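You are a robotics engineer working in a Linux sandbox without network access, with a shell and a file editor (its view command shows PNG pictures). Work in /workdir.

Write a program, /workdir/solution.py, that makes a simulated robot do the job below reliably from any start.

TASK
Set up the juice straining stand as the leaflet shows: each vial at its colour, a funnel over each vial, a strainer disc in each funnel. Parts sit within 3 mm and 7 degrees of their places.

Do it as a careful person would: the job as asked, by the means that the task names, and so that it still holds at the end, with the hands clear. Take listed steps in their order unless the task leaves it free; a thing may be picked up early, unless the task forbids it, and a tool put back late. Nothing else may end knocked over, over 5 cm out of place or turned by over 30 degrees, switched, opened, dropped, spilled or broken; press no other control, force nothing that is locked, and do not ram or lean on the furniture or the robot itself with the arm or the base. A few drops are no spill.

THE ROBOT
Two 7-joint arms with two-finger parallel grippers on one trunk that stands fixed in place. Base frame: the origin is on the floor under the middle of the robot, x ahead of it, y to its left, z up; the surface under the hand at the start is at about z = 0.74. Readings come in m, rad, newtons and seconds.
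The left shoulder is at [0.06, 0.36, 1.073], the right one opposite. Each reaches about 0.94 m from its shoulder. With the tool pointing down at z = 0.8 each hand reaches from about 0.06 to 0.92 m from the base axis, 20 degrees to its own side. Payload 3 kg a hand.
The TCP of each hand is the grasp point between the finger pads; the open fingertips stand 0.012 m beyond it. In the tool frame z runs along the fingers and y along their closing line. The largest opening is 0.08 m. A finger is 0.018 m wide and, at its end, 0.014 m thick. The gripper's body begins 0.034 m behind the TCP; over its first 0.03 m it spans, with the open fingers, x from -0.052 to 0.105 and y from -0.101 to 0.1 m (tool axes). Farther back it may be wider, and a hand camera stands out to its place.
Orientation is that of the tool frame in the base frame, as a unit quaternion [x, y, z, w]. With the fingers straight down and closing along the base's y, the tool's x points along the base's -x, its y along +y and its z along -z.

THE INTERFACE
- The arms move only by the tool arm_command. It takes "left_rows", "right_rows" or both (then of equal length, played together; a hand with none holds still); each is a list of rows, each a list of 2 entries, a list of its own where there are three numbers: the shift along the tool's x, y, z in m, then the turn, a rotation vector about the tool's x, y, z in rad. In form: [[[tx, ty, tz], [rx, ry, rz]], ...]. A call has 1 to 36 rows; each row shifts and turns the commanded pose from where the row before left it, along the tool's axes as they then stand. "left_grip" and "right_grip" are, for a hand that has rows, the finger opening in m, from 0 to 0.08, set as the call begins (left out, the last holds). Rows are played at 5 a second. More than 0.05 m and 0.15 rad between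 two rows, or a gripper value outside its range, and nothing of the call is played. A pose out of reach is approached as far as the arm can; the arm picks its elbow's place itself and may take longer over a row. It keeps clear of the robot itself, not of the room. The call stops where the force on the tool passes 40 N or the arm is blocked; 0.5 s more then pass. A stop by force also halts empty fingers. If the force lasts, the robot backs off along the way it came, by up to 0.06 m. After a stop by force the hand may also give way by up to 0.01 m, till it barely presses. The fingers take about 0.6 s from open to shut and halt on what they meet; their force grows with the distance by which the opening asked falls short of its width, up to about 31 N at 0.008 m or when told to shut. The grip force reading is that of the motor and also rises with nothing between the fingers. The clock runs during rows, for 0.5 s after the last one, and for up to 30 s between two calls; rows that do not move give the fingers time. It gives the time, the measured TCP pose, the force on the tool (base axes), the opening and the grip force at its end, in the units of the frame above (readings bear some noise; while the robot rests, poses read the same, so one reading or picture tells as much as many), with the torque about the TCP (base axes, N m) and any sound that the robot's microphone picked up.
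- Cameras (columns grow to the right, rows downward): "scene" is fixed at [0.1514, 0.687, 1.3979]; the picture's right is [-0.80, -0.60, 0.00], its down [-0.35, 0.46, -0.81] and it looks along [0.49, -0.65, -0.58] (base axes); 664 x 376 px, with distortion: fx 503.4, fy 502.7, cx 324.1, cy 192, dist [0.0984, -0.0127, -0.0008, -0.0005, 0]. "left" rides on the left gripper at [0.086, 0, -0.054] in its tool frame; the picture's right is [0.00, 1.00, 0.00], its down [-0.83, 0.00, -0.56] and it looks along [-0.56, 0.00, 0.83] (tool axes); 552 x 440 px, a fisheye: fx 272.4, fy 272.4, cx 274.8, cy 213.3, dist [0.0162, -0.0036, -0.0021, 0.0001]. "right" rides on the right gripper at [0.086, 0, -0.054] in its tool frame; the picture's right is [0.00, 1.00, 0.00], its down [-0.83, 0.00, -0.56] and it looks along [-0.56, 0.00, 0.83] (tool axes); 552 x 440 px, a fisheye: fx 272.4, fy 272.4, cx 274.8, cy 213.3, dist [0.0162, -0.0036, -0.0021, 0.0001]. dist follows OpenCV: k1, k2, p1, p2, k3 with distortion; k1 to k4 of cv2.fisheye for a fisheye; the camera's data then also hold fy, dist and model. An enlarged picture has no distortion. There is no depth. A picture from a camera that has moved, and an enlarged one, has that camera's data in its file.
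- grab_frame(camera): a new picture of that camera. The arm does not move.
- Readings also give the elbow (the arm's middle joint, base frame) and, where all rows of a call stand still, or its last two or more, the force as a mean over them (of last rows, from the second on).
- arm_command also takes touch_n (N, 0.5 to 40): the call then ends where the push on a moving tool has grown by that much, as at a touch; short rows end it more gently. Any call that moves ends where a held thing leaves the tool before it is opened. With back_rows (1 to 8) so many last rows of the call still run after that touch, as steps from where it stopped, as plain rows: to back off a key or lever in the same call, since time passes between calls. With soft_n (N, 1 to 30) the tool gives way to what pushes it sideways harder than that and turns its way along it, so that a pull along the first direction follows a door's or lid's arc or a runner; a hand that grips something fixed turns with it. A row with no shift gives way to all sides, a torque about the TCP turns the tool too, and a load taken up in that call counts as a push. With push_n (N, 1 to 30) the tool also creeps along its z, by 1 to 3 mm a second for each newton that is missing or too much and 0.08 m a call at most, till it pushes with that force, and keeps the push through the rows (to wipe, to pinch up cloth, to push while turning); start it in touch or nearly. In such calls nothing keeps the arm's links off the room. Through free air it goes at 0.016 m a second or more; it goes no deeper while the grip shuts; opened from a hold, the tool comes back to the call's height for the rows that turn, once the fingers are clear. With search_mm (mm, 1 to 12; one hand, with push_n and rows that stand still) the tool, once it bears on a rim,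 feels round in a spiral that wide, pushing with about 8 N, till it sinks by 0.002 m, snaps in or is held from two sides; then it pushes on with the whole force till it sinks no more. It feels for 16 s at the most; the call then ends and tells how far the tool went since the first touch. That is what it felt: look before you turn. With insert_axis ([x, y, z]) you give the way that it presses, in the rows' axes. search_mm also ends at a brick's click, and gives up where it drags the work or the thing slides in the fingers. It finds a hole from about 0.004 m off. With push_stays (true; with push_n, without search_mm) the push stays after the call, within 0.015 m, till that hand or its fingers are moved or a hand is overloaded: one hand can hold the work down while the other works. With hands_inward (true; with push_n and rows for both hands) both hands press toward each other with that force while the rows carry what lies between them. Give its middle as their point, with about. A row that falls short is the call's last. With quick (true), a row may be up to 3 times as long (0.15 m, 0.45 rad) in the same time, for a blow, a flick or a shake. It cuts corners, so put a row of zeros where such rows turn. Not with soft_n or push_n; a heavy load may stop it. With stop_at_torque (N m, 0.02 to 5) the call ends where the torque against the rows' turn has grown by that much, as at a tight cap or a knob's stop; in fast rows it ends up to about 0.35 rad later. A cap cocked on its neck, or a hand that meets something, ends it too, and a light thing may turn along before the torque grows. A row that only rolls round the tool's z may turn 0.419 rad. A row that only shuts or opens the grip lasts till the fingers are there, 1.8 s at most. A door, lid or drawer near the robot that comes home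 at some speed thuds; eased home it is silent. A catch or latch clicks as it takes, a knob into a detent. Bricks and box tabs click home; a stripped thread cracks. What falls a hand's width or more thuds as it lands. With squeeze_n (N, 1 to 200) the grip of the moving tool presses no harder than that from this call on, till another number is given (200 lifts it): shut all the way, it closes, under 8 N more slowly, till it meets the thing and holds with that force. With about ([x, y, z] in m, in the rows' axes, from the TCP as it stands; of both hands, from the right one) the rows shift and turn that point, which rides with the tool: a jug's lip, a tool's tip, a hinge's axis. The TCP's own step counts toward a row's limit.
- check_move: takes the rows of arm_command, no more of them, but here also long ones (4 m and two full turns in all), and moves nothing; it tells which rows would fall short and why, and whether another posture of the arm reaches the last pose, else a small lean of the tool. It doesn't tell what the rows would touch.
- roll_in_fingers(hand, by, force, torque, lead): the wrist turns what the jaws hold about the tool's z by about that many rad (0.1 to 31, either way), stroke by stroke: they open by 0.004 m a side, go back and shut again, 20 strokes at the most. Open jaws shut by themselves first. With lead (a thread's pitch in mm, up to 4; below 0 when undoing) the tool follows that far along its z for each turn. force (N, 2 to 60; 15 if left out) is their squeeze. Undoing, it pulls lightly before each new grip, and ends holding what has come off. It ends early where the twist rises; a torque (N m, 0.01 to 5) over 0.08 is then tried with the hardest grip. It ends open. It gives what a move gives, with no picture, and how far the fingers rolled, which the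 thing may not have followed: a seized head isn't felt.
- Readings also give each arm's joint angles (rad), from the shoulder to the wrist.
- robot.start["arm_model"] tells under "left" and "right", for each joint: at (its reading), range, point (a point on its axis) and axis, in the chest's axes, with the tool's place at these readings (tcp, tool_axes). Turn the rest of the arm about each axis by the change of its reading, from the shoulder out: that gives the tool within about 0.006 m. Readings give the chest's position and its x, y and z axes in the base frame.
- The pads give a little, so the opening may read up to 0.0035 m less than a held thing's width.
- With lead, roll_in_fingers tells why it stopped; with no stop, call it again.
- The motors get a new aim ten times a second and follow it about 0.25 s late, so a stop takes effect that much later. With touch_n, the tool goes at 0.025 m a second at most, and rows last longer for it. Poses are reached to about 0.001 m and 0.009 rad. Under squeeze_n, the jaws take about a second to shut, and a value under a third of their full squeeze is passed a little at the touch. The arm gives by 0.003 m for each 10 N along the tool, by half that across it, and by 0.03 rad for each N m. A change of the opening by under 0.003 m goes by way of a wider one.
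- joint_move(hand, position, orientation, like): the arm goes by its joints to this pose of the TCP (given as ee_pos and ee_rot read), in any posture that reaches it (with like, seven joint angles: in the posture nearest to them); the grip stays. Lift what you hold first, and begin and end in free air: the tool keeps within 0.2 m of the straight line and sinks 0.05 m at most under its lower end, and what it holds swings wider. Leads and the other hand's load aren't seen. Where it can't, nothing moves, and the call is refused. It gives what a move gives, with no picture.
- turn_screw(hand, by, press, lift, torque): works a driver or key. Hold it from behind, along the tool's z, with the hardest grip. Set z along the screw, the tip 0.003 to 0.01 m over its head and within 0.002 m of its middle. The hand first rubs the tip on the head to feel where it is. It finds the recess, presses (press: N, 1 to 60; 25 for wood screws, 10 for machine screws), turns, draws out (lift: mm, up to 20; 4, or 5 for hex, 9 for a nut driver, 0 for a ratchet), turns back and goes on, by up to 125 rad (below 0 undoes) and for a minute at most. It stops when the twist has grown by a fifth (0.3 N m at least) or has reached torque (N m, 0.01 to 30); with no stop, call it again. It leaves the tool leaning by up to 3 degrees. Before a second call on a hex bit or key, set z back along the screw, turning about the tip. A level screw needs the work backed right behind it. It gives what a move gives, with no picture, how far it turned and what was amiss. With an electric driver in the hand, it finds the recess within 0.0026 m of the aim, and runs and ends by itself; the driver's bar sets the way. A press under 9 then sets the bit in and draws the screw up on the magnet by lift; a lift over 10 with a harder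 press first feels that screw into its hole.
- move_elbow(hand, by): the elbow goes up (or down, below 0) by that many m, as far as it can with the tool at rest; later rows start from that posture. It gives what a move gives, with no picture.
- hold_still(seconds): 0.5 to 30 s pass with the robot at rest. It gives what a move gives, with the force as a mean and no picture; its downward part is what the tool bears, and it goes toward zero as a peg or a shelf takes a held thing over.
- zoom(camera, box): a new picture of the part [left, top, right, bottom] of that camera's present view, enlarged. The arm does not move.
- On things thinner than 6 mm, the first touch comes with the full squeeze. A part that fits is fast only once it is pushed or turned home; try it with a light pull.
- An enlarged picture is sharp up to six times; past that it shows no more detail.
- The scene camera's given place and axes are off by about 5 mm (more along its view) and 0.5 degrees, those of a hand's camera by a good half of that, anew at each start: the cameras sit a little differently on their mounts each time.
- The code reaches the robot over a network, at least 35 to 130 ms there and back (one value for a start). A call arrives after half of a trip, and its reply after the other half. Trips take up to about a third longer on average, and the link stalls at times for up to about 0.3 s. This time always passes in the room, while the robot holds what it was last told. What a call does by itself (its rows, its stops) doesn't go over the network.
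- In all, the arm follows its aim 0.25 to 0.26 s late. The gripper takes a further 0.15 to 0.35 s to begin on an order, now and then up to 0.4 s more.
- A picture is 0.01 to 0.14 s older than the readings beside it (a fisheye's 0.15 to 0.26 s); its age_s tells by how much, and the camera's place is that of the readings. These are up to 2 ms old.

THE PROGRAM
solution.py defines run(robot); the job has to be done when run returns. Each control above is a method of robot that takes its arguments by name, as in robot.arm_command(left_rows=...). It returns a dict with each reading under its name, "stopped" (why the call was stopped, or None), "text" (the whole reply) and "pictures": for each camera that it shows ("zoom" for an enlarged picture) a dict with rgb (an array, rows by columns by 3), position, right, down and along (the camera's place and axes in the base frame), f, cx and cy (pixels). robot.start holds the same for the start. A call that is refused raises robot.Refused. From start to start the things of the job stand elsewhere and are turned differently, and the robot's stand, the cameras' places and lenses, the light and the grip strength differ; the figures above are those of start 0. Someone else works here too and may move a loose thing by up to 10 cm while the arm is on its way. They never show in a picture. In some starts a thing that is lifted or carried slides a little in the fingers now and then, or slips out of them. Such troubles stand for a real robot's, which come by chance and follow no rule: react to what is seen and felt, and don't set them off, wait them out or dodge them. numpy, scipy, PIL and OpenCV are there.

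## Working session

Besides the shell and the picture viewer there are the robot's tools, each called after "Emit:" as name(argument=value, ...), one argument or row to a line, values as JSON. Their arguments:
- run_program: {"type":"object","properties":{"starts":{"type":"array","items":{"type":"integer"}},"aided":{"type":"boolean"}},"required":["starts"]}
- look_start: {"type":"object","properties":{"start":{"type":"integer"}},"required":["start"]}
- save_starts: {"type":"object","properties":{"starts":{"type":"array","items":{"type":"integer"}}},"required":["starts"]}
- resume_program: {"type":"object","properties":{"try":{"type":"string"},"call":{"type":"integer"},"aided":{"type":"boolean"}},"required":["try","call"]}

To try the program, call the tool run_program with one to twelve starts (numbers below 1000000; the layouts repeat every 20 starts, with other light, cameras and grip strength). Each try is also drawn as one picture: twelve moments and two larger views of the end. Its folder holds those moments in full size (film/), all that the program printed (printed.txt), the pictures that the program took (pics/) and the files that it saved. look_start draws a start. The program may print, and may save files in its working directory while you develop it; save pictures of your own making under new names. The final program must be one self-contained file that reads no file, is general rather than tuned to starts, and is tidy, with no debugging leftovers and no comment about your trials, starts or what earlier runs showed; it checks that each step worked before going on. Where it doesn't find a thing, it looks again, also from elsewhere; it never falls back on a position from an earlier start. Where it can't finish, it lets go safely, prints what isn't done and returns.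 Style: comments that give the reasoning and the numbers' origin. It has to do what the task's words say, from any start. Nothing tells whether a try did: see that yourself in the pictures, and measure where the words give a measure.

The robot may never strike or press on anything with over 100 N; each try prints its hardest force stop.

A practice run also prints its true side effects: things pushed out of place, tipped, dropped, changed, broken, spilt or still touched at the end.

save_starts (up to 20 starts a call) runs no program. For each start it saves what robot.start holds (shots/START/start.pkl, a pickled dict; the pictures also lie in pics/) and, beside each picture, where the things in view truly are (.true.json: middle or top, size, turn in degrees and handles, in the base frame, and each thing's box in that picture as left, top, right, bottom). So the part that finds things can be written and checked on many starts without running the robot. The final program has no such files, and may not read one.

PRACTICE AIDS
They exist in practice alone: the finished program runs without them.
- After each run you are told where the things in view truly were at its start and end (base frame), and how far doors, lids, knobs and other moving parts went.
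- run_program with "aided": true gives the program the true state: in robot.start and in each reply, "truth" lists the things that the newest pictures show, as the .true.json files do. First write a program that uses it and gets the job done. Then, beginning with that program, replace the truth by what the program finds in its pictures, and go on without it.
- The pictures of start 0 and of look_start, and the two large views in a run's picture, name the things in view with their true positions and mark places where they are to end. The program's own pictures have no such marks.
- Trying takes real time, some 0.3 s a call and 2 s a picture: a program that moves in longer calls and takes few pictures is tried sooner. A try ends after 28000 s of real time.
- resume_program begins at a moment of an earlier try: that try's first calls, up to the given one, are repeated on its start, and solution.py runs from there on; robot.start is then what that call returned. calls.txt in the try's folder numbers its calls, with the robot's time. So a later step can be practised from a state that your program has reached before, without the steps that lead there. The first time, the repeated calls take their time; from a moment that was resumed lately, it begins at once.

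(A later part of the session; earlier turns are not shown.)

Emit:
run_program(
  starts=[154,155,156,158,159,160],
)

```text
start 154: the program ran to its end; ended at 1128 s after 637 calls; force stops 0; side effects: none; picture: runs/021_start154/film.png
truly, at the start (base frame, m): pillar middle [0.399, 0.36, 0.786], turned -115.0 degrees; pillar middle [0.393, 0.451, 0.786], turned -117.0 degrees; bridge bar middle [0.364, 0.128, 0.746], turned -85.0 degrees; red vial middle [0.493, 0.388, 0.771], turned -6.0 degrees; filter funnel middle [0.51, -0.164, 0.778], turned -90.0 degrees; strainer disc middle [0.428, -0.124, 0.762], turned -85.0 degrees; yellow vial middle [0.614, 0.245, 0.771], turned 13.0 degrees; filter funnel middle [0.444, -0.289, 0.768], turned 33.0 degrees; strainer disc middle [0.416, -0.204, 0.762], turned -78.0 degrees; green vial middle [0.558, 0.45, 0.771], turned 13.0 degrees; filter funnel middle [0.416, -0.401, 0.768], turned 72.0 degrees; strainer disc middle [0.379, -0.316, 0.762], turned 86.0 degrees; blue vial middle [0.522, 0.334, 0.771], turned 153.0 degrees; filter funnel middle [0.57, -0.192, 0.778], turned -90.0 degrees; strainer disc middle [0.355, -0.186, 0.762], turned -5.0 degrees; purple vial middle [0.703, 0.375, 0.771], turned -158.0 degrees
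truly, at the end (base frame, m): pillar middle [0.509, -0.058, 0.794], turned -130.0 degrees; pillar middle [0.509, 0.258, 0.794], turned -117.0 degrees; bridge bar middle [0.508, 0.1, 0.83], turned -90.0 degrees; red vial middle [0.508, 0.211, 0.779], turned -7.0 degrees; filter funnel middle [0.51, 0.211, 0.836], turned -88.0 degrees; strainer disc middle [0.51, -0.014, 0.862], turned 5.0 degrees; yellow vial middle [0.509, 0.155, 0.779], turned 13.0 degrees; filter funnel middle [0.509, -0.013, 0.836], turned 3.0 degrees; strainer disc middle [0.511, 0.211, 0.862], turned -63.0 degrees; green vial middle [0.508, 0.099, 0.779], turned 14.0 degrees; filter funnel middle [0.509, 0.044, 0.836], turned 71.0 degrees; strainer disc middle [0.508, 0.156, 0.862], turned 86.0 degrees; blue vial middle [0.509, 0.043, 0.779], turned 153.0 degrees; filter funnel middle [0.508, 0.156, 0.836], turned -90.0 degrees; strainer disc middle [0.51, 0.044, 0.862], turned -6.0 degrees; purple vial middle [0.508, -0.013, 0.779], turned -158.0 degrees
540 Taking stock: a disc is not where it was.
580 DROP disc at [0.439 0.077 0.815]
583 Taking stock: the fingers do not hold the disc.
623 identify disc [0.404 0.046 0.751] lean 106 hd -132 -> disc [0.404 0.046 0.751] lean 106 hd -131 0.59 [80, 81, 82] 3s
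654 Taking stock: the disc did not stay in its place.
694 DROP disc at [0.466 0.164 0.885]
697 Taking stock: the fingers do not hold the disc.
744 identify disc [0.468 0.166 0.785] lean 0 hd 26 -> disc [0.468 0.166 0.784] lean 0 hd -175 0.58 [93, 94, 95] 4s
763 DROP disc at [0.454 0.072 0.859]
766 Taking stock: the fingers do not hold the disc.
976 Taking stock: the disc does not go into its place.
1029 Taking stock: the disc does not go into its place.
1094 inspect 134 136 b(-0.9 0.6) f(0.3 -0.1) f(-1.1 0.7) f(-1.4 1.3) f(-1.0 0.9) f(-0.1 -0.4) d(0.8 -0.2) d(-1.7 0.4) d(-1.2 0.5) d(-2.5 0.6) d(0.4 -0.8)
1120 inspect 138 140 b(-1.0 0.3) f(0.4 -0.3) f(-1.1 0.4) f(-1.4 0.9) f(-0.6 0.4) f(-0.1 -0.6) d(0.9 -0.4) d(-1.6 -0.1) d(-1.2 0.1) d(0.3 0.1) d(0.4 -1.2)
1128 The stand is set up.
1128 end real 1018

start 155: the program ran to its end; ended at 2176 s after 962 calls; force stops 0; side effects: strain sieve on the floor; picture: runs/021_start155/film.png
truly, at the start (base frame, m): pillar middle [0.525, 0.338, 0.786], turned -89.0 degrees; pillar middle [0.674, 0.341, 0.786], turned -53.0 degrees; bridge bar middle [0.524, 0.08, 0.746], turned -92.0 degrees; red vial middle [0.648, 0.403, 0.771], turned 29.0 degrees; filter funnel middle [0.66, -0.164, 0.778], turned -90.0 degrees; strainer disc middle [0.59, -0.126, 0.762], turned -91.0 degrees; yellow vial middle [0.766, 0.188, 0.771], turned 100.0 degrees; filter funnel middle [0.66, -0.22, 0.778], turned -90.0 degrees; strainer disc middle [0.596, -0.202, 0.762], turned 67.0 degrees; green vial middle [0.647, 0.473, 0.771], turned -107.0 degrees; filter funnel middle [0.66, -0.276, 0.778], turned -90.0 degrees; strainer disc middle [0.652, -0.414, 0.762], turned -145.0 degrees; blue vial middle [0.523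, 0.287, 0.771], turned 103.0 degrees; filter funnel middle [0.72, -0.192, 0.778], turned -90.0 degrees; strainer disc middle [0.527, -0.183, 0.762], turned -103.0 degrees; purple vial middle [0.893, 0.251, 0.771], turned 69.0 degrees
truly, at the end (base frame, m): pillar middle [0.659, 0.258, 0.794], turned -90.0 degrees; pillar middle [0.659, -0.058, 0.794], turned -53.0 degrees; bridge bar middle [0.659, 0.099, 0.83], turned -90.0 degrees; red vial middle [0.659, 0.211, 0.779], turned 14.0 degrees; filter funnel middle [0.66, 0.212, 0.836], turned -103.0 degrees; strainer disc middle [0.66, 0.044, 0.862], turned -11.0 degrees; yellow vial middle [0.659, 0.156, 0.779], turned 100.0 degrees; filter funnel middle [0.66, 0.043, 0.836], turned -89.0 degrees; strainer disc middle [0.661, 0.212, 0.862], turned 70.0 degrees; green vial middle [0.66, 0.1, 0.779], turned -112.0 degrees; filter funnel middle [0.66, 0.155, 0.836], turned -90.0 degrees; strainer disc middle [0.659, 0.155, 0.862], turned -40.0 degrees; blue vial middle [0.659, 0.045, 0.779], turned 104.0 degrees; filter funnel middle [0.658, 0.1, 0.836], turned -90.0 degrees; purple vial middle [0.659, -0.012, 0.779], turned 54.0 degrees; filter funnel middle [0.66, -0.012, 0.836], turned -167.0 degrees
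91 identify vial [0.648 0.473 0.771] lean 1 hd 95 -> vial [0.646 0.472 0.771] lean 0 hd -170 0.72 [12, 13, 14] 3s
212 Taking stock: the left hand did not arrive: stopped in row 13 (left hand): the held thing left the tool; the commanded pose is now the measured one.
648 Taking stock: a disc is not where it was.
684 DROP disc at [0.622 0.096 0.885]
687 Taking stock: the fingers do not hold the disc.
754 identify disc [ 0.704 -0.058  0.776] lean 149 hd 104 -> disc [ 0.7   -0.074  0.858] lean 52 hd -87 0.31 [87, 88, 89] 4s
776 identify disc [ 0.656 -0.132  0.773] lean 41 hd -90 -> disc [ 0.645 -0.114  0.754] lean 100 hd -94 0.28 [90, 91, 92] 3s
926 identify disc [0.987 0.547 0.756] lean 107 hd 71 -> disc [1.004 0.533 0.749] lean 104 hd 77 0.36 [105, 106] 1s
962 DROP disc at [ 0.583 -0.052  0.791]
964 Taking stock: the fingers do not hold the disc.
1014 identify disc [0.614 0.011 0.764] lean 68 hd 31 -> disc [0.615 0.011 0.767] lean 64 hd 33 0.62 [111, 112, 113] 3s
1133 aside disc [0.614 0.01  0.765] lean 67 hd 31 -> disc [0.614 0.01  0.765] lean 67 hd 31 False
1196 aside disc [0.613 0.009 0.765] lean 66 hd 31 -> disc [0.613 0.009 0.765] lean 66 hd 31 False
1224 DROP disc at [ 0.604 -0.084  0.865]
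1227 Taking stock: the fingers do not hold the disc.
1321 identify disc [ 0.692 -0.096  0.75 ] lean 107 hd 90 -> disc [ 0.693 -0.096  0.755] lean 95 hd 89 0.28 [138, 139, 140] 4s
1391 aside disc [0.613 0.01  0.765] lean 67 hd 31 -> disc [0.613 0.01  0.765] lean 67 hd 31 False
1459 aside disc [0.613 0.01  0.765] lean 67 hd 31 -> disc [0.613 0.01  0.765] lean 67 hd 31 False
1489 aside disc [0.612 0.01  0.765] lean 68 hd 31 -> disc [0.612 0.01  0.765] lean 68 hd 31 False
1554 identify disc [ 0.937 -0.242  0.751] lean 100 hd -98 -> disc [ 0.935 -0.242  0.757] lean 94 hd -99 0.34 [161, 162, 163] 1s
1582 identify disc [ 0.612 -0.054  0.764] lean 70 hd 50 -> disc [ 0.613 -0.053  0.765] lean 64 hd 51 0.46 [164, 165, 166] 3s
1693 push disc [0.612 0.011 0.765] lean 69 hd 30 True
1788 aside disc [ 0.612 -0.054  0.765] lean 67 hd 50 -> disc [ 0.521 -0.078  0.752] lean 105 hd 114 True
1821 aside disc [ 0.521 -0.078  0.752] lean 105 hd 114 -> disc [ 0.519 -0.099  0.763] lean 0 hd -90 True
1852 Taking stock: a disc is not to be found.
1982 Taking stock: a disc is not to be found.
2148 Stopped: a disc is not to be found.
2176 Not done: 1 x disc.
2176 end real 1870

start 156: the program ran to its end; ended at 1481 s after 742 calls; force stops 0; side effects: none; picture: runs/021_start156/film.png
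truly, at the start (base frame, m): pillar middle [0.518, 0.311, 0.786], turned -126.0 degrees; pillar middle [0.485, 0.368, 0.786], turned -91.0 degrees; bridge bar middle [0.458, 0.057, 0.746], turned -90.0 degrees; red vial middle [0.663, 0.362, 0.771], turned 168.0 degrees; filter funnel middle [0.61, -0.164, 0.778], turned -90.0 degrees; strainer disc middle [0.556, -0.114, 0.762], turned -86.0 degrees; yellow vial middle [0.709, 0.252, 0.771], turned 52.0 degrees; filter funnel middle [0.61, -0.22, 0.778], turned -90.0 degrees; strainer disc middle [0.505, -0.227, 0.762], turned -55.0 degrees; green vial middle [0.663, 0.48, 0.771], turned -101.0 degrees; filter funnel middle [0.65, -0.375, 0.761], turned 178.0 degrees; strainer disc middle [0.561, -0.323, 0.762], turned 134.0 degrees; blue vial middle [0.585, 0.396, 0.771], turned -164.0 degrees; filter funnel middle [0.758, -0.163, 0.768], turned -76.0 degrees; strainer disc middle [0.471, -0.169, 0.762], turned -95.0 degrees; purple vial middle [0.798, 0.392, 0.771], turned 114.0 degrees
truly, at the end (base frame, m): pillar middle [0.609, -0.059, 0.794], turned -140.0 degrees; pillar middle [0.609, 0.258, 0.794], turned -91.0 degrees; bridge bar middle [0.609, 0.099, 0.83], turned -90.0 degrees; red vial middle [0.608, 0.211, 0.779], turned 168.0 degrees; filter funnel middle [0.608, 0.155, 0.836], turned -105.0 degrees; strainer disc middle [0.61, 0.041, 0.862], turned -78.0 degrees; yellow vial middle [0.608, 0.155, 0.779], turned 52.0 degrees; filter funnel middle [0.61, 0.042, 0.836], turned -105.0 degrees; strainer disc middle [0.608, 0.098, 0.862], turned -54.0 degrees; green vial middle [0.608, 0.099, 0.779], turned -101.0 degrees; filter funnel middle [0.608, 0.211, 0.836], turned 81.0 degrees; strainer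 disc middle [0.656, -0.076, 0.752], turned 139.0 degrees; blue vial middle [0.608, 0.043, 0.779], turned -164.0 degrees; filter funnel middle [0.608, 0.099, 0.836], turned -90.0 degrees; strainer disc middle [0.609, 0.211, 0.862], turned -124.0 degrees; purple vial middle [0.608, -0.011, 0.779], turned 99.0 degrees
 identify disc [ 0.656 -0.075  0.751] lean 106 hd 58 -> disc [ 0.656 -0.075  0.751] lean 106 hd 57 0.48 [141, 142, 143] 3s
1247 push disc [ 0.675 -0.081  0.752] lean 106 hd 71 True
1247 aside disc [ 0.656 -0.075  0.752] lean 106 hd 57 -> disc [ 0.656 -0.075  0.752] lean 106 hd 57 False
1247 push disc [ 0.656 -0.075  0.752] lean 106 hd 57 False
1247 Taking stock: there is no way to get a disc to its place.
1275 aside disc [ 0.656 -0.075  0.752] lean 105 hd 57 -> disc [ 0.656 -0.075  0.752] lean 105 hd 57 False
1275 push disc [ 0.656 -0.075  0.752] lean 105 hd 57 False
1275 Taking stock: there is no way to get a disc to its place.
1299 aside disc [ 0.656 -0.075  0.752] lean 105 hd 56 -> disc [ 0.656 -0.075  0.752] lean 105 hd 56 False
1299 push disc [ 0.656 -0.075  0.752] lean 105 hd 56 False
1299 Taking stock: there is no way to get a disc to its place.
1323 aside disc [ 0.656 -0.075  0.752] lean 105 hd 56 -> disc [ 0.656 -0.075  0.752] lean 105 hd 56 False
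1323 push disc [ 0.656 -0.075  0.752] lean 105 hd 56 False
1323 Taking stock: there is no way to get a disc to its place.
1347 aside disc [ 0.656 -0.075  0.752] lean 105 hd 56 -> disc [ 0.656 -0.075  0.752] lean 105 hd 56 False
1347 push disc [ 0.656 -0.075  0.752] lean 105 hd 56 False
1347 Taking stock: there is no way to get a disc to its place.
1370 aside disc [ 0.656 -0.075  0.752] lean 105 hd 56 -> disc [ 0.656 -0.075  0.752] lean 105 hd 56 False
1370 push disc [ 0.656 -0.075  0.752] lean 105 hd 56 False
1370 Taking stock: there is no way to get a disc to its place.
1395 aside disc [ 0.657 -0.075  0.752] lean 105 hd 57 -> disc [ 0.657 -0.075  0.752] lean 105 hd 57 False
1395 push disc [ 0.657 -0.075  0.752] lean 105 hd 57 False
1395 Taking stock: there is no way to get a disc to its place.
1418 aside disc [ 0.657 -0.075  0.752] lean 105 hd 57 -> disc [ 0.657 -0.075  0.752] lean 105 hd 57 False
1418 push disc [ 0.657 -0.075  0.752] lean 105 hd 57 False
1418 Taking stock: there is no way to get a disc to its place.
1442 aside disc [ 0.656 -0.075  0.752] lean 105 hd 56 -> disc [ 0.656 -0.075  0.752] lean 105 hd 56 False
1442 push disc [ 0.656 -0.075  0.752] lean 105 hd 56 False
1442 Taking stock: there is no way to get a disc to its place.
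1466 aside disc [ 0.656 -0.075  0.752] lean 105 hd 57 -> disc [ 0.656 -0.075  0.752] lean 105 hd 57 False
1469 push disc [ 0.656 -0.075  0.752] lean 105 hd 57 False
1469 Stopped: there is no way to get a disc to its place.
1481 Not done: 1 x disc.
1481 end real 1298

start 158: the program ran to its end; ended at 1134 s after 624 calls; force stops 0; side effects: none; picture: runs/021_start158/film.png
truly, at the start (base frame, m): pillar middle [0.454, 0.313, 0.786], turned -103.0 degrees; pillar middle [0.492, 0.367, 0.786], turned -78.0 degrees; bridge bar middle [0.517, 0.061, 0.746], turned -92.0 degrees; red vial middle [0.453, 0.252, 0.771], turned 22.0 degrees; filter funnel middle [0.61, -0.214, 0.778], turned -90.0 degrees; strainer disc middle [0.496, -0.192, 0.762], turned -114.0 degrees; yellow vial middle [0.749, 0.238, 0.771], turned 94.0 degrees; filter funnel middle [0.61, -0.27, 0.778], turned -90.0 degrees; strainer disc middle [0.505, -0.261, 0.762], turned -76.0 degrees; green vial middle [0.501, 0.476, 0.771], turned 1.0 degrees; filter funnel middle [0.564, -0.401, 0.768], turned 144.0 degrees; strainer disc middle [0.53, -0.321, 0.762], turned -92.0 degrees; blue vial middle [0.539, 0.349, 0.771], turned 56.0 degrees; filter funnel middle [0.67, -0.242, 0.778], turned -90.0 degrees; strainer disc middle [0.428, -0.024, 0.762], turned 133.0 degrees; purple vial middle [0.683, 0.425, 0.771], turned 15.0 degrees
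truly, at the end (base frame, m): pillar middle [0.609, -0.109, 0.794], turned -103.0 degrees; pillar middle [0.609, 0.207, 0.794], turned -79.0 degrees; bridge bar middle [0.609, 0.048, 0.83], turned -90.0 degrees; red vial middle [0.609, 0.161, 0.779], turned 21.0 degrees; filter funnel middle [0.609, 0.104, 0.836], turned -86.0 degrees; strainer disc middle [0.609, 0.048, 0.862], turned -26.0 degrees; yellow vial middle [0.61, 0.105, 0.779], turned 94.0 degrees; filter funnel middle [0.609, -0.063, 0.836], turned -90.0 degrees; strainer disc middle [0.609, -0.007, 0.862], turned -76.0 degrees; green vial middle [0.608, 0.049, 0.779], turned 1.0 degrees; filter funnel middle [0.609, 0.16, 0.836], turned 141.0 degrees; strainer disc middle [0.609, -0.064, 0.862], turned -92.0 degrees; blue vial middle [0.608, -0.006, 0.779], turned 49.0 degrees; filter funnel middle [0.609, -0.008, 0.836], turned -89.0 degrees; strainer disc middle [0.61, 0.161, 0.862], turned -25.0 degrees; purple vial middle [0.609, -0.063, 0.779], turned -45.0 degrees
86 aside bar [0.516 0.06  0.752] lean 0 hd -126 -> bar [0.482 0.048 0.752] lean 0 hd 73 True
116 Taking stock: the fingers do not hold the vial.
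592 DROP disc at [0.555 0.103 0.858]
594 Taking stock: the fingers do not hold the disc.
642 identify disc [0.483 0.109 0.751] lean 102 hd 179 -> disc [0.484 0.109 0.752] lean 105 hd -180 0.61 [81, 82, 83] 2s
672 Taking stock: the disc did not stay in its place.
677 Taking stock: the left hand did not arrive: None.
680 Taking stock: the left hand did not arrive: None.
682 Taking stock: the left hand did not arrive: None.
801 DROP disc at [ 0.557 -0.061  0.885]
803 Taking stock: the fingers do not hold the disc.
851 identify disc [ 0.565 -0.029  0.764] lean 67 hd 8 -> disc [ 0.565 -0.029  0.764] lean 66 hd 9 0.55 [102, 103, 104] 4s
911 aside disc [ 0.565 -0.029  0.765] lean 66 hd 9 -> disc [ 0.47  -0.074  0.752] lean 105 hd 120 True
942 aside disc [ 0.47  -0.074  0.752] lean 105 hd 120 -> disc [ 0.467 -0.089  0.762] lean 0 hd 5 True
949 Taking stock: the right hand did not arrive: stopped in row 5 (right hand): the arm was blocked (forearm on something outside); the commanded pose is 
952 Taking stock: the right hand did not arrive: stopped in row 2 (right hand): the arm was blocked (forearm on something outside); the commanded pose is 
955 Taking stock: the right hand did not arrive: stopped in row 5 (right hand): the arm was blocked; the commanded pose is now the measured one.
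1075 inspect 126 128 b(-0.6 -1.2) f(-0.3 -1.8) f(0.1 -1.4) f(0.3 -1.7) f(-0.1 -1.6) f(-0.3 -0.3) d(-0.8 -2.3) d(-0.7 -1.1) d(-0.3 -1.0) d(-1.1 -2.0) d(-0.7 -0.7)
1128 inspect 132 134 b(-0.4 -1.1) f(0.4 -0.8) f(0.5 -1.2) f(0.7 -1.6) f(0.3 -1.5) f(-0.0 -0.4) d(0.8 -0.7) d(-0.0 -0.8) d(0.1 -1.0) d(0.2 -0.5) d(-0.5 -0.9)
1134 The stand is set up.
1134 end real 990

start 159: the program ran to its end; ended at 1135 s after 629 calls; force stops 0; side effects: none; picture: runs/021_start159/film.png
truly, at the start (base frame, m): pillar middle [0.584, 0.391, 0.786], turned -82.0 degrees; pillar middle [0.562, 0.437, 0.786], turned -97.0 degrees; bridge bar middle [0.535, 0.124, 0.746], turned -92.0 degrees; red vial middle [0.723, 0.348, 0.771], turned 62.0 degrees; filter funnel middle [0.642, -0.111, 0.761], turned 71.0 degrees; strainer disc middle [0.579, -0.11, 0.762], turned -91.0 degrees; yellow vial middle [0.767, 0.26, 0.771], turned -118.0 degrees; filter funnel middle [0.66, -0.22, 0.778], turned -90.0 degrees; strainer disc middle [0.576, -0.164, 0.762], turned 167.0 degrees; green vial middle [0.639, 0.474, 0.771], turned 134.0 degrees; filter funnel middle [0.66, -0.276, 0.778], turned -90.0 degrees; strainer disc middle [0.624, -0.388, 0.762], turned -9.0 degrees; blue vial middle [0.658, 0.351, 0.771], turned 88.0 degrees; filter funnel middle [0.865, -0.179, 0.768], turned -175.0 degrees; strainer disc middle [0.511, -0.143, 0.762], turned -148.0 degrees; purple vial middle [0.678, 0.419, 0.771], turned 156.0 degrees
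truly, at the end (base frame, m): pillar middle [0.659, 0.258, 0.794], turned -82.0 degrees; pillar middle [0.659, -0.058, 0.794], turned -97.0 degrees; bridge bar middle [0.659, 0.099, 0.83], turned -90.0 degrees; red vial middle [0.658, 0.211, 0.779], turned 62.0 degrees; filter funnel middle [0.659, 0.211, 0.836], turned 26.0 degrees; strainer disc middle [0.66, 0.156, 0.862], turned 32.0 degrees; yellow vial middle [0.659, 0.155, 0.779], turned -117.0 degrees; filter funnel middle [0.659, 0.098, 0.836], turned -91.0 degrees; strainer disc middle [0.659, 0.099, 0.862], turned 167.0 degrees; green vial middle [0.659, 0.1, 0.779], turned 133.0 degrees; filter funnel middle [0.659, 0.155, 0.836], turned -91.0 degrees; strainer disc middle [0.659, 0.044, 0.862], turned -10.0 degrees; blue vial middle [0.659, 0.043, 0.779], turned 103.0 degrees; filter funnel middle [0.659, -0.013, 0.836], turned -132.0 degrees; strainer disc middle [0.659, 0.212, 0.862], turned 22.0 degrees; purple vial middle [0.66, -0.013, 0.779], turned 156.0 degrees
89 identify funnel [ 0.643 -0.111  0.762] lean 47 hd 91 -> funnel [ 0.642 -0.111  0.762] lean 47 hd 91 0.79 [12, 13, 14] 5s
603 DROP disc at [0.609 0.013 0.831]
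606 Taking stock: the fingers do not hold the disc.
645 identify disc [0.508 0.006 0.751] lean 101 hd -169 -> disc [0.51  0.006 0.751] lean 106 hd -170 0.57 [79, 80, 81] 2s
681 aside disc [0.51  0.006 0.752] lean 106 hd -170 -> disc [0.511 0.027 0.762] lean 0 hd -55 True
708 DROP disc at [0.521 0.039 0.779]
710 Taking stock: the fingers do not hold the disc.
746 DROP disc at [0.587 0.035 0.803]
748 Taking stock: the fingers do not hold the disc.
799 identify disc [ 0.574 -0.093  0.751] lean 107 hd 71 -> disc [ 0.574 -0.092  0.751] lean 106 hd 72 0.59 [93, 94, 95] 4s
854 aside disc [ 0.574 -0.092  0.752] lean 106 hd 72 -> disc [ 0.519 -0.102  0.752] lean 104 hd 158 True
883 Taking stock: the disc did not stay in its place.
1081 inspect 125 127 b(-0.1 -0.7) f(-0.1 -0.3) f(-0.9 -1.5) f(-0.8 -1.5) f(-0.2 -0.5) f(0.1 -0.8) d(-0.8 0.3) d(-2.2 -1.2) d(-1.9 -0.1) d(-0.5 0.3) d(-0.8 0.9)
1129 inspect 131 133 b(-0.2 -0.3) f(0.0 0.2) f(0.4 -0.3) f(-0.3 -1.1) f(-0.2 0.0) f(0.0 -0.4) d(-0.6 0.8) d(0.7 0.6) d(0.2 -0.6) d(-0.4 0.7) d(-0.8 1.3)
1135 The stand is set up.
1135 end real 1062

start 160: the program ran to its end; ended at 1488 s after 719 calls; force stops 0; side effects: none; picture: runs/021_start160/film.png
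truly, at the start (base frame, m): pillar middle [0.595, 0.239, 0.786], turned -103.0 degrees; pillar middle [0.653, 0.388, 0.786], turned -118.0 degrees; bridge bar middle [0.842, 0.195, 0.746], turned -89.0 degrees; red vial middle [0.72, 0.383, 0.771], turned -176.0 degrees; filter funnel middle [0.713, -0.161, 0.761], turned 13.0 degrees; strainer disc middle [0.603, -0.134, 0.762], turned -91.0 degrees; yellow vial middle [0.696, 0.309, 0.771], turned -106.0 degrees; filter funnel middle [0.71, -0.27, 0.778], turned -90.0 degrees; strainer disc middle [0.539, -0.137, 0.762], turned -89.0 degrees; green vial middle [0.757, 0.45, 0.771], turned -66.0 degrees; filter funnel middle [0.74, -0.38, 0.768], turned 29.0 degrees; strainer disc middle [0.657, -0.439, 0.762], turned -2.0 degrees; blue vial middle [0.647, 0.261, 0.771], turned -93.0 degrees; filter funnel middle [0.77, -0.242, 0.778], turned -90.0 degrees; strainer disc middle [0.618, -0.205, 0.762], turned -41.0 degrees; purple vial middle [0.925, 0.346, 0.771], turned 89.0 degrees
truly, at the end (base frame, m): pillar middle [0.709, 0.208, 0.794], turned -104.0 degrees; pillar middle [0.709, -0.108, 0.794], turned -117.0 degrees; bridge bar middle [0.708, 0.05, 0.83], turned -90.0 degrees; red vial middle [0.708, 0.163, 0.779], turned -177.0 degrees; filter funnel middle [0.709, 0.049, 0.836], turned 13.0 degrees; strainer disc middle [0.707, 0.162, 0.862], turned 20.0 degrees; yellow vial middle [0.708, 0.105, 0.779], turned -105.0 degrees; filter funnel middle [0.707, 0.161, 0.836], turned -105.0 degrees; strainer disc middle [-0.055, -0.184, 0.057], turned -96.0 degrees; green vial middle [0.709, 0.051, 0.779], turned -66.0 degrees; filter funnel middle [0.708, -0.007, 0.836], turned 30.0 degrees; strainer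 disc middle [0.708, -0.007, 0.862], turned -2.0 degrees; blue vial middle [0.708, -0.005, 0.779], turned -93.0 degrees; filter funnel middle [0.708, 0.105, 0.836], turned -91.0 degrees; strainer disc middle [0.709, 0.048, 0.862], turned -41.0 degrees; purple vial middle [0.708, -0.061, 0.779], turned 44.0 degrees
90 identify funnel [ 0.713 -0.161  0.763] lean 48 hd 94 -> funnel [ 0.713 -0.16   0.762] lean 47 hd 93 0.79 [12, 13, 14] 6s
136 aside funnel [ 0.713 -0.16   0.762] lean 47 hd 93 -> funnel [ 0.71  -0.323  0.778] lean 0 hd -23 True
248 aside disc [ 0.538 -0.137  0.763] lean 0 hd 0 -> disc [ 0.571 -0.398  0.763] lean 0 hd 118 True
693 DROP disc at [ 0.612 -0.11   0.78 ]
695 Taking stock: the fingers do not hold the disc.
736 DROP disc at [ 0.627 -0.067  0.804]
738 Taking stock: the fingers do not hold the disc.
826 DROP disc at [ 0.604 -0.275  0.815]
829 Taking stock: the fingers do not hold the disc.
1113 Taking stock: a disc is not to be found.
1160 identify disc [0.916 0.21  0.751] lean 110 hd -179 -> disc [0.916 0.21  0.751] lean 110 hd -179 0.00 [124, 125, 126] 1s
1304 identify disc [1.038 0.501 0.751] lean 101 hd 75 -> disc [1.052 0.486 0.751] lean 99 hd 81 0.44 [139, 140] 2s
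1304 Taking stock: a disc is not to be found.
1460 Stopped: a disc is not to be found.
1488 Not done: 1 x disc.
1488 end real 1413
```

```bash
cd /workdir && awk '$1>=640 && $1<=720' runs/021_start158/dbg.txt | cut -c1-260; echo ......; awk '$1>=905 && $1<=990' runs/021_start158/dbg.txt | cut -c1-330
```

```text
 642.4 identify disc [0.483 0.109 0.751] lean 102 hd 179 -> disc [0.484 0.109 0.752] lean 105 hd -180 0.61 [81, 82, 83] 2s
 642.4 admit disc [0.484 0.109 0.752] lean 105 hd -180 True  
 642.4 found; lack [] base [0.6092 0.0488 0.761 ] rack True leaflet True real 551
 642.4 aside? disc [0.484 0.109 0.752] lean 105 hd -180
 642.4 plan disc [0.484 0.109 0.752] lean 105 hd -180 left gap 12 -180/30>60/-40 to [0.463 0.158 0.75 ] draw (0.0 0.0 2.0) 2s
 652.7 refit disc [0.484 0.109 0.752] lean 106 hd 180 (-0.2 0.2 -0.0) sc 0.24 sh 1.00 True [84] 
 656.2   feel 6 (0.9 1.2 -0.2) 3mr F [0.8, 0.0, 0.2] w 0.0252 
 665.3   held view 85 sc 0.78 slip (-0.9 0.0 1.6) [ 0.   0.4 -0.1] w 0.0116
 665.3 refit base [0.611 0.05  0.761] lean 0 hd 70 (2.0 1.1 -0.0) sc 0.73 sh 0.21 True [85] 
 667.1   feel 4 (-0.2 -0.2 -0.1) 9mr F [-0.5, -0.3, -0.6] w 0.0116 
 669.4   feel 3 (0.0 -0.5 10.1) 9mr F [-0.3, -0.8, 0.7] w 0.0116 the force on the tool changed by as much as 
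 672.4 refit disc [0.463 0.156 0.762] lean 0 hd 135 (0.0 0.0 0.0) sc 0.24 sh 1.00 False [86] 
 672.4 Taking stock: the disc did not stay in its place.
 677.1 Taking stock: the left hand did not arrive: None.
 679.6 Taking stock: the left hand did not arrive: None.
 682.1 Taking stock: the left hand did not arrive: None.
 705.7 refit base [0.609 0.048 0.761] lean 0 hd 71 (-1.9 -1.3 0.0) sc 0.75 sh 0.58 True [87, 88, 89] 
 705.7 admit disc [0.458 0.148 0.763] lean 0 hd -73 True  
 705.7 found; lack [] base [0.6094 0.0485 0.761 ] rack True leaflet True real 598
 705.7 plan disc [0.458 0.148 0.763] lean 0 hd -73 left gap 12 90/-0>105/0 to [0.609 0.159 0.84 ] draw (0.0 0.0 0.0) 3s
 711.7 refit vial [0.611 0.162 0.779] lean 0 hd 72 (1.6 1.7 -0.0) sc 0.79 sh 0.59 True [90] placed
 715.2   feel 6 (1.3 -0.2 0.2) 4mr F [1.4, 0.0, -0.5] w 0.0246 
......
 907.8   feel 3 (0.4 -0.8 9.1) 7mr F [0.6, -0.8, 0.0] w 0.0328 the force on the tool changed by as much as 
 910.7 refit disc [ 0.47  -0.074  0.752] lean 105 hd 120 (1.0 -1.2 -0.0) sc 0.27 sh 1.00 True [107] 
 910.7 placed disc (0.9 -2.6 0.4) view 107
 910.7 aside disc [ 0.565 -0.029  0.765] lean 66 hd 9 -> disc [ 0.47  -0.074  0.752] lean 105 hd 120 True
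 910.7 aside? disc [ 0.47  -0.074  0.752] lean 105 hd 120
 917.0 plan disc [ 0.47  -0.074  0.752] lean 105 hd 120 right gap 12 120/38>90/-32 to [ 0.469 -0.084  0.75 ] draw (0.0 0.0 2.0) 4s
 921.3 refit disc [ 0.47  -0.074  0.752] lean 105 hd 120 (0.4 -0.6 -0.0) sc 0.27 sh 1.00 True [108] 
 925.1   feel 6 (0.3 -0.2 0.2) 2mr F [0.3, -0.4, 0.1] w 0.0246 
 932.0   held view 109 sc 0.76 slip (-1.3 0.3 1.6) [ 0.   0.1 -0.1] w 0.0116
 933.7   feel 4 (-0.0 0.0 -0.9) 7mr F [-0.1, -0.3, -0.6] w 0.0116 
 939.5   feel 3 (0.2 0.0 9.0) 7mr F [0.2, 0.4, 0.2] w 0.0116 the force on the tool changed by as much as 
 942.5 refit disc [ 0.467 -0.089  0.762] lean 0 hd 5 (-1.7 -2.0 -0.0) sc 0.69 sh 1.00 True [110] 
 942.5 placed disc (-1.2 -4.9 -9.6) view 110
 942.5 aside disc [ 0.47  -0.074  0.752] lean 105 hd 120 -> disc [ 0.467 -0.089  0.762] lean 0 hd 5 True
 948.8   STOP right [ 0.468 -0.07   0.918] stopped in row 5 (right hand): the arm was blocked (forearm on something outside); the commanded pose is now the measured one [-0.995  0.717  1.375  2.55  -0.562  0.291 -0.789] [0.2457, -0.5008, 1.3039] F [-0.9, -0.6, 0.1]
 948.8 Taking stock: the right hand did not arrive: stopped in row 5 (right hand): the arm was blocked (forearm on something outside); the commanded pose is 
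 952.1   STOP right [ 0.466 -0.067  0.921] stopped in row 2 (right hand): the arm was blocked (forearm on something outside); the commanded pose is now the measured one [-0.99   0.672  1.393  2.56  -0.442  0.274 -0.869] [0.2445, -0.4906, 1.3097] F [-0.3, -1.1, -0.4]
 952.1 Taking stock: the right hand did not arrive: stopped in row 2 (right hand): the arm was blocked (forearm on something outside); the commanded pose is 
 955.1   STOP right [ 0.466 -0.066  0.956] stopped in row 5 (right hand): the arm was blocked; the commanded pose is now the measured one [-1.103  0.675  1.541  2.557 -0.421  0.361 -0.846] [0.2215, -0.4982, 1.3182] F [-0.4, 0.9, -1.0]
 955.1 Taking stock: the right hand did not arrive: stopped in row 5 (right hand): the arm was blocked; the commanded pose is now the measured one.
 976.0 refit funnel [0.611 0.161 0.836] lean 0 hd 69 (2.5 2.1 0.0) sc 0.64 sh 0.71 True [111] placed
 976.0 found; lack [] base [0.6088 0.0485 0.761 ] rack True leaflet True real 861
 976.0 plan disc [ 0.467 -0.09   0.762] lean 0 hd -18 right gap 12 90/-0>90/0 to [0.609 0.047 0.84 ] draw (0.0 0.0 0.0) 2s
 984.2   feel 6 (-0.4 0.2 1.1) 3mr F [-0.1, 0.0, -0.9] w 0.0249 
 989.6   held view 115 sc 0.63 slip (0.6 0.3 -1.2) [-0.2  0.  -0. ] w 0.012
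```

```bash
cd /workdir && cat src/c_motion.py
```

```text
# ---------------------------------------------------------------------------------------------
# Arms

class Trouble(Exception):
    """A step did not go as planned. The job takes stock and tries again."""


STILL = [[0.0, 0.0, 0.0], [0.0, 0.0, 0.0]]
OPEN = 0.08


def glide(start, end, step=0.025, long_way=False):
    """Poses a row apart on the straight line to end, with the closing line kept level.

    The turn is a swing about the vertical, either way round, and a tilt in the tool's frame.
    """
    swing = np.angle(complex(*end[:2, 1]) / complex(*start[:2, 1]))
    if long_way:
        swing -= np.copysign(2 * np.pi, swing)
    tilt = Rotation.from_matrix(start[:3, :3].T @ turn(-swing * UP) @ end[:3, :3]).as_rotvec()
    shift = end[:3, 3] - start[:3, 3]
    count = int(max(np.linalg.norm(shift) / step, (abs(swing) + np.linalg.norm(tilt)) / 0.14)) + 1
    return [pose(turn(share * swing * UP) @ start[:3, :3] @ turn(share * tilt),
                 start[:3, 3] + share * shift) for share in np.arange(1, count + 1) / count]


def withdrawn(tool, length):
    """The pose so far up, but square to the closing line, so that open fingers slide off a part."""
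    return shifted(tool, length * unit(UP - tool[2, 1] * tool[:3, 1]))


def rows_along(start, path):
    steps = [np.linalg.inv(a) @ b for a, b in zip([start, *path], path)]
    return [[step[:3, 3].tolist(), Rotation.from_matrix(step[:3, :3]).as_rotvec().tolist()]
            for step in steps]


class Arm:
    """One arm with its hand and camera. Every move is counted from the pose that it last read."""

    LIMB_RADIUS = 0.075
    ELBOW_RADIUS = 0.135  # its housing stands out to the sides

    def __init__(self, robot, name):
        self.robot, self.name = robot, name
        self.side = 1 if name == 'left' else -1
        model, chest = robot.start['arm_model'][name], np.array(robot.start['chest position'])
        self.home, self.limits = np.array(model['at']), np.array(model['range']).T
        self.axes, self.points = unit(np.array(model['axis'])), model['point'] + chest
        self.home_tool = pose(np.transpose(model['tool_axes']), model['tcp'] + chest)
        self.mount = Mount()
        self.bias = np.zeros(3)  # a reading of the tool's place less its place by the camera's data
        self.read(robot.start)

    def rest(self, wall):
        """A pose high up and to its own side, so that the other arm can pass under it."""
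        return pose(DOWNWARD, (0.50, max(0.42 * self.side, wall + 0.16), 1.20))

    def read(self, reply):
        self.tool = pose(Rotation.from_quat(reply[f'{self.name}_ee_rot']).as_matrix(),
                         reply[f'{self.name}_ee_pos'])
        self.joints = np.array(reply[f'{self.name}_joint angles'])
        self.width = reply[f'{self.name}_gripper_width']

    def is_at(self, target, shift, angle):
        return distance(self.tool, target) < shift and angle_between(self.tool, target) < angle

    def chain(self, joints):
        """The tool's pose, and each joint's point and axis, at these joint angles."""
        frame, points, axes = np.eye(4), [], []
        rotations = turn(self.axes * (joints - self.home)[:, None])
        for rotation, point, axis in zip(rotations, self.points, self.axes):
            frame = frame @ pose(rotation, point - rotation @ point)
            points.append(apply(frame, point))
            axes.append(frame[:3, :3] @ axis)
        return frame @ self.home_tool, np.array(points), np.array(axes)

    def foresee(self, joints, path, margin=0.06):
        """The joint angles at the path's end and the limbs' middles, elbow first, along it.

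        Like the robot, it moves the joints as little as it can. The result is None if that
        leads out of reach or brings a joint within the margin of its stop. A joint that is
        there already may stay.
        """
        low = np.minimum(self.limits[0] + margin, joints - 0.02)
        high = np.maximum(self.limits[1] - margin, joints + 0.02)
        limbs = []
        for target in path:
            for _ in range(8):
                tool, points, axes = self.chain(joints)
                twist = Rotation.from_matrix(target[:3, :3] @ tool[:3, :3].T).as_rotvec()
                error = np.r_[target[:3, 3] - tool[:3, 3], 0.2 * twist]
                if np.linalg.norm(error) < 5e-4:
                    break
                gain = np.vstack([np.cross(axes, tool[:3, 3] - points).T, 0.2 * axes.T])
                joints = joints + gain.T @ np.linalg.solve(gain @ gain.T + 1e-4 * np.eye(6), error)
            else:
                return None
            if np.any(joints < low) or np.any(joints > high):
                return None
            limbs.append([*np.linspace(points[3], points[4], 5), apply(tool, -0.21 * UP)])
        return joints, np.array(limbs)

    def stretch(self, tool):
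        """About how far the wrist would be from the shoulder. It is 0.207 m behind the TCP and
        0.088 m to the side, which it turns to the shoulder."""
        x, y, z = into(tool, self.points[0])
        return np.hypot(np.hypot(x, y) - 0.088, z + 0.207)

    def can_follow(self, path):
        """Asks the robot, which also knows its own body, about at most 36 poses of the path."""
        chosen = np.unique(np.linspace(0, len(path) - 1, 36).round().astype(int))
        rows = rows_along(self.tool, [path[i] for i in chosen])
        try:
            reply = self.robot.check_move(**{f'{self.name}_rows': rows})
        except self.robot.Refused:
            return False
        return 'short' not in reply['text']

    def command(self, rows, grip=None, **options):
        """Plays the rows and returns the reply of the last call, which may be a stopped one."""
        if grip is not None:
            options[f'{self.name}_grip'] = float(grip)
        for first in range(0, len(rows), 36):
            reply = self.robot.arm_command(**{f'{self.name}_rows': rows[first:first + 36]},
                                           **options)
            self.read(reply)
            if reply['stopped']:
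                break
        return reply

    def follow(self, path, grip=None):
        """Goes along the path through free air. Two still rows let the lagging arm catch up."""
        reply = self.command(rows_along(self.tool, path) + [STILL] * 2, grip)
        if reply['stopped'] or not self.is_at(path[-1], 0.012, 0.06):
            raise Trouble(f"the {self.name} hand did not arrive: {reply['stopped']}")

    def settle(self, target):
        """Friction leaves the tool about 1 mm off; a few more nudges bring it within 0.3 mm."""
        for _ in range(3):
            if self.is_at(target, 0.0003, 0.01):
                break
            self.follow(glide(self.tool, target))

    def feel(self, target, step, force):
        """Goes toward the target in rows of this length till the push grows by so many newtons."""
        return self.command(rows_along(self.tool, glide(self.tool, target, step)) + [STILL],
                            touch_n=force)

    def grip(self, opening):
        self.command([STILL], opening)

    def better_posture(self, wall):
        """The usual joint angles for this pose if the elbow has wandered 0.03 m off, or None.

        They are no better if they bring the elbow to the wall.
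        """
        for long_way in (False, True):
            foreseen = self.foresee(self.home, glide(self.home_tool, self.tool, 0.05, long_way))
            if foreseen and abs(foreseen[0][6] - self.joints[6]) < 2:  # wound the same way
                elbow, usual = (self.chain(joints)[1][3] for joints in (self.joints, foreseen[0]))
                clear = usual[1] > min(wall + self.ELBOW_RADIUS, elbow[1])
                return foreseen[0] if clear and np.linalg.norm(elbow - usual) > 0.03 else None
        return None

    def take_posture(self, tool, joints):
        """Moves by the joints. False if the robot finds no way; then nothing has moved."""
        orientation = Rotation.from_matrix(tool[:3, :3]).as_quat()
        try:
            self.read(self.robot.joint_move(hand=self.name, position=tool[:3, 3].tolist(),
                                            orientation=orientation.tolist(), like=joints.tolist()))
        except self.robot.Refused:
            return False
        return True

    def look(self):
        picture = self.robot.grab_frame(camera=self.name)['pictures'][self.name]
        view = View(picture, self.mount, self.width)
        self.bias = (self.tool - view.tool)[:3, 3]
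        return view
```

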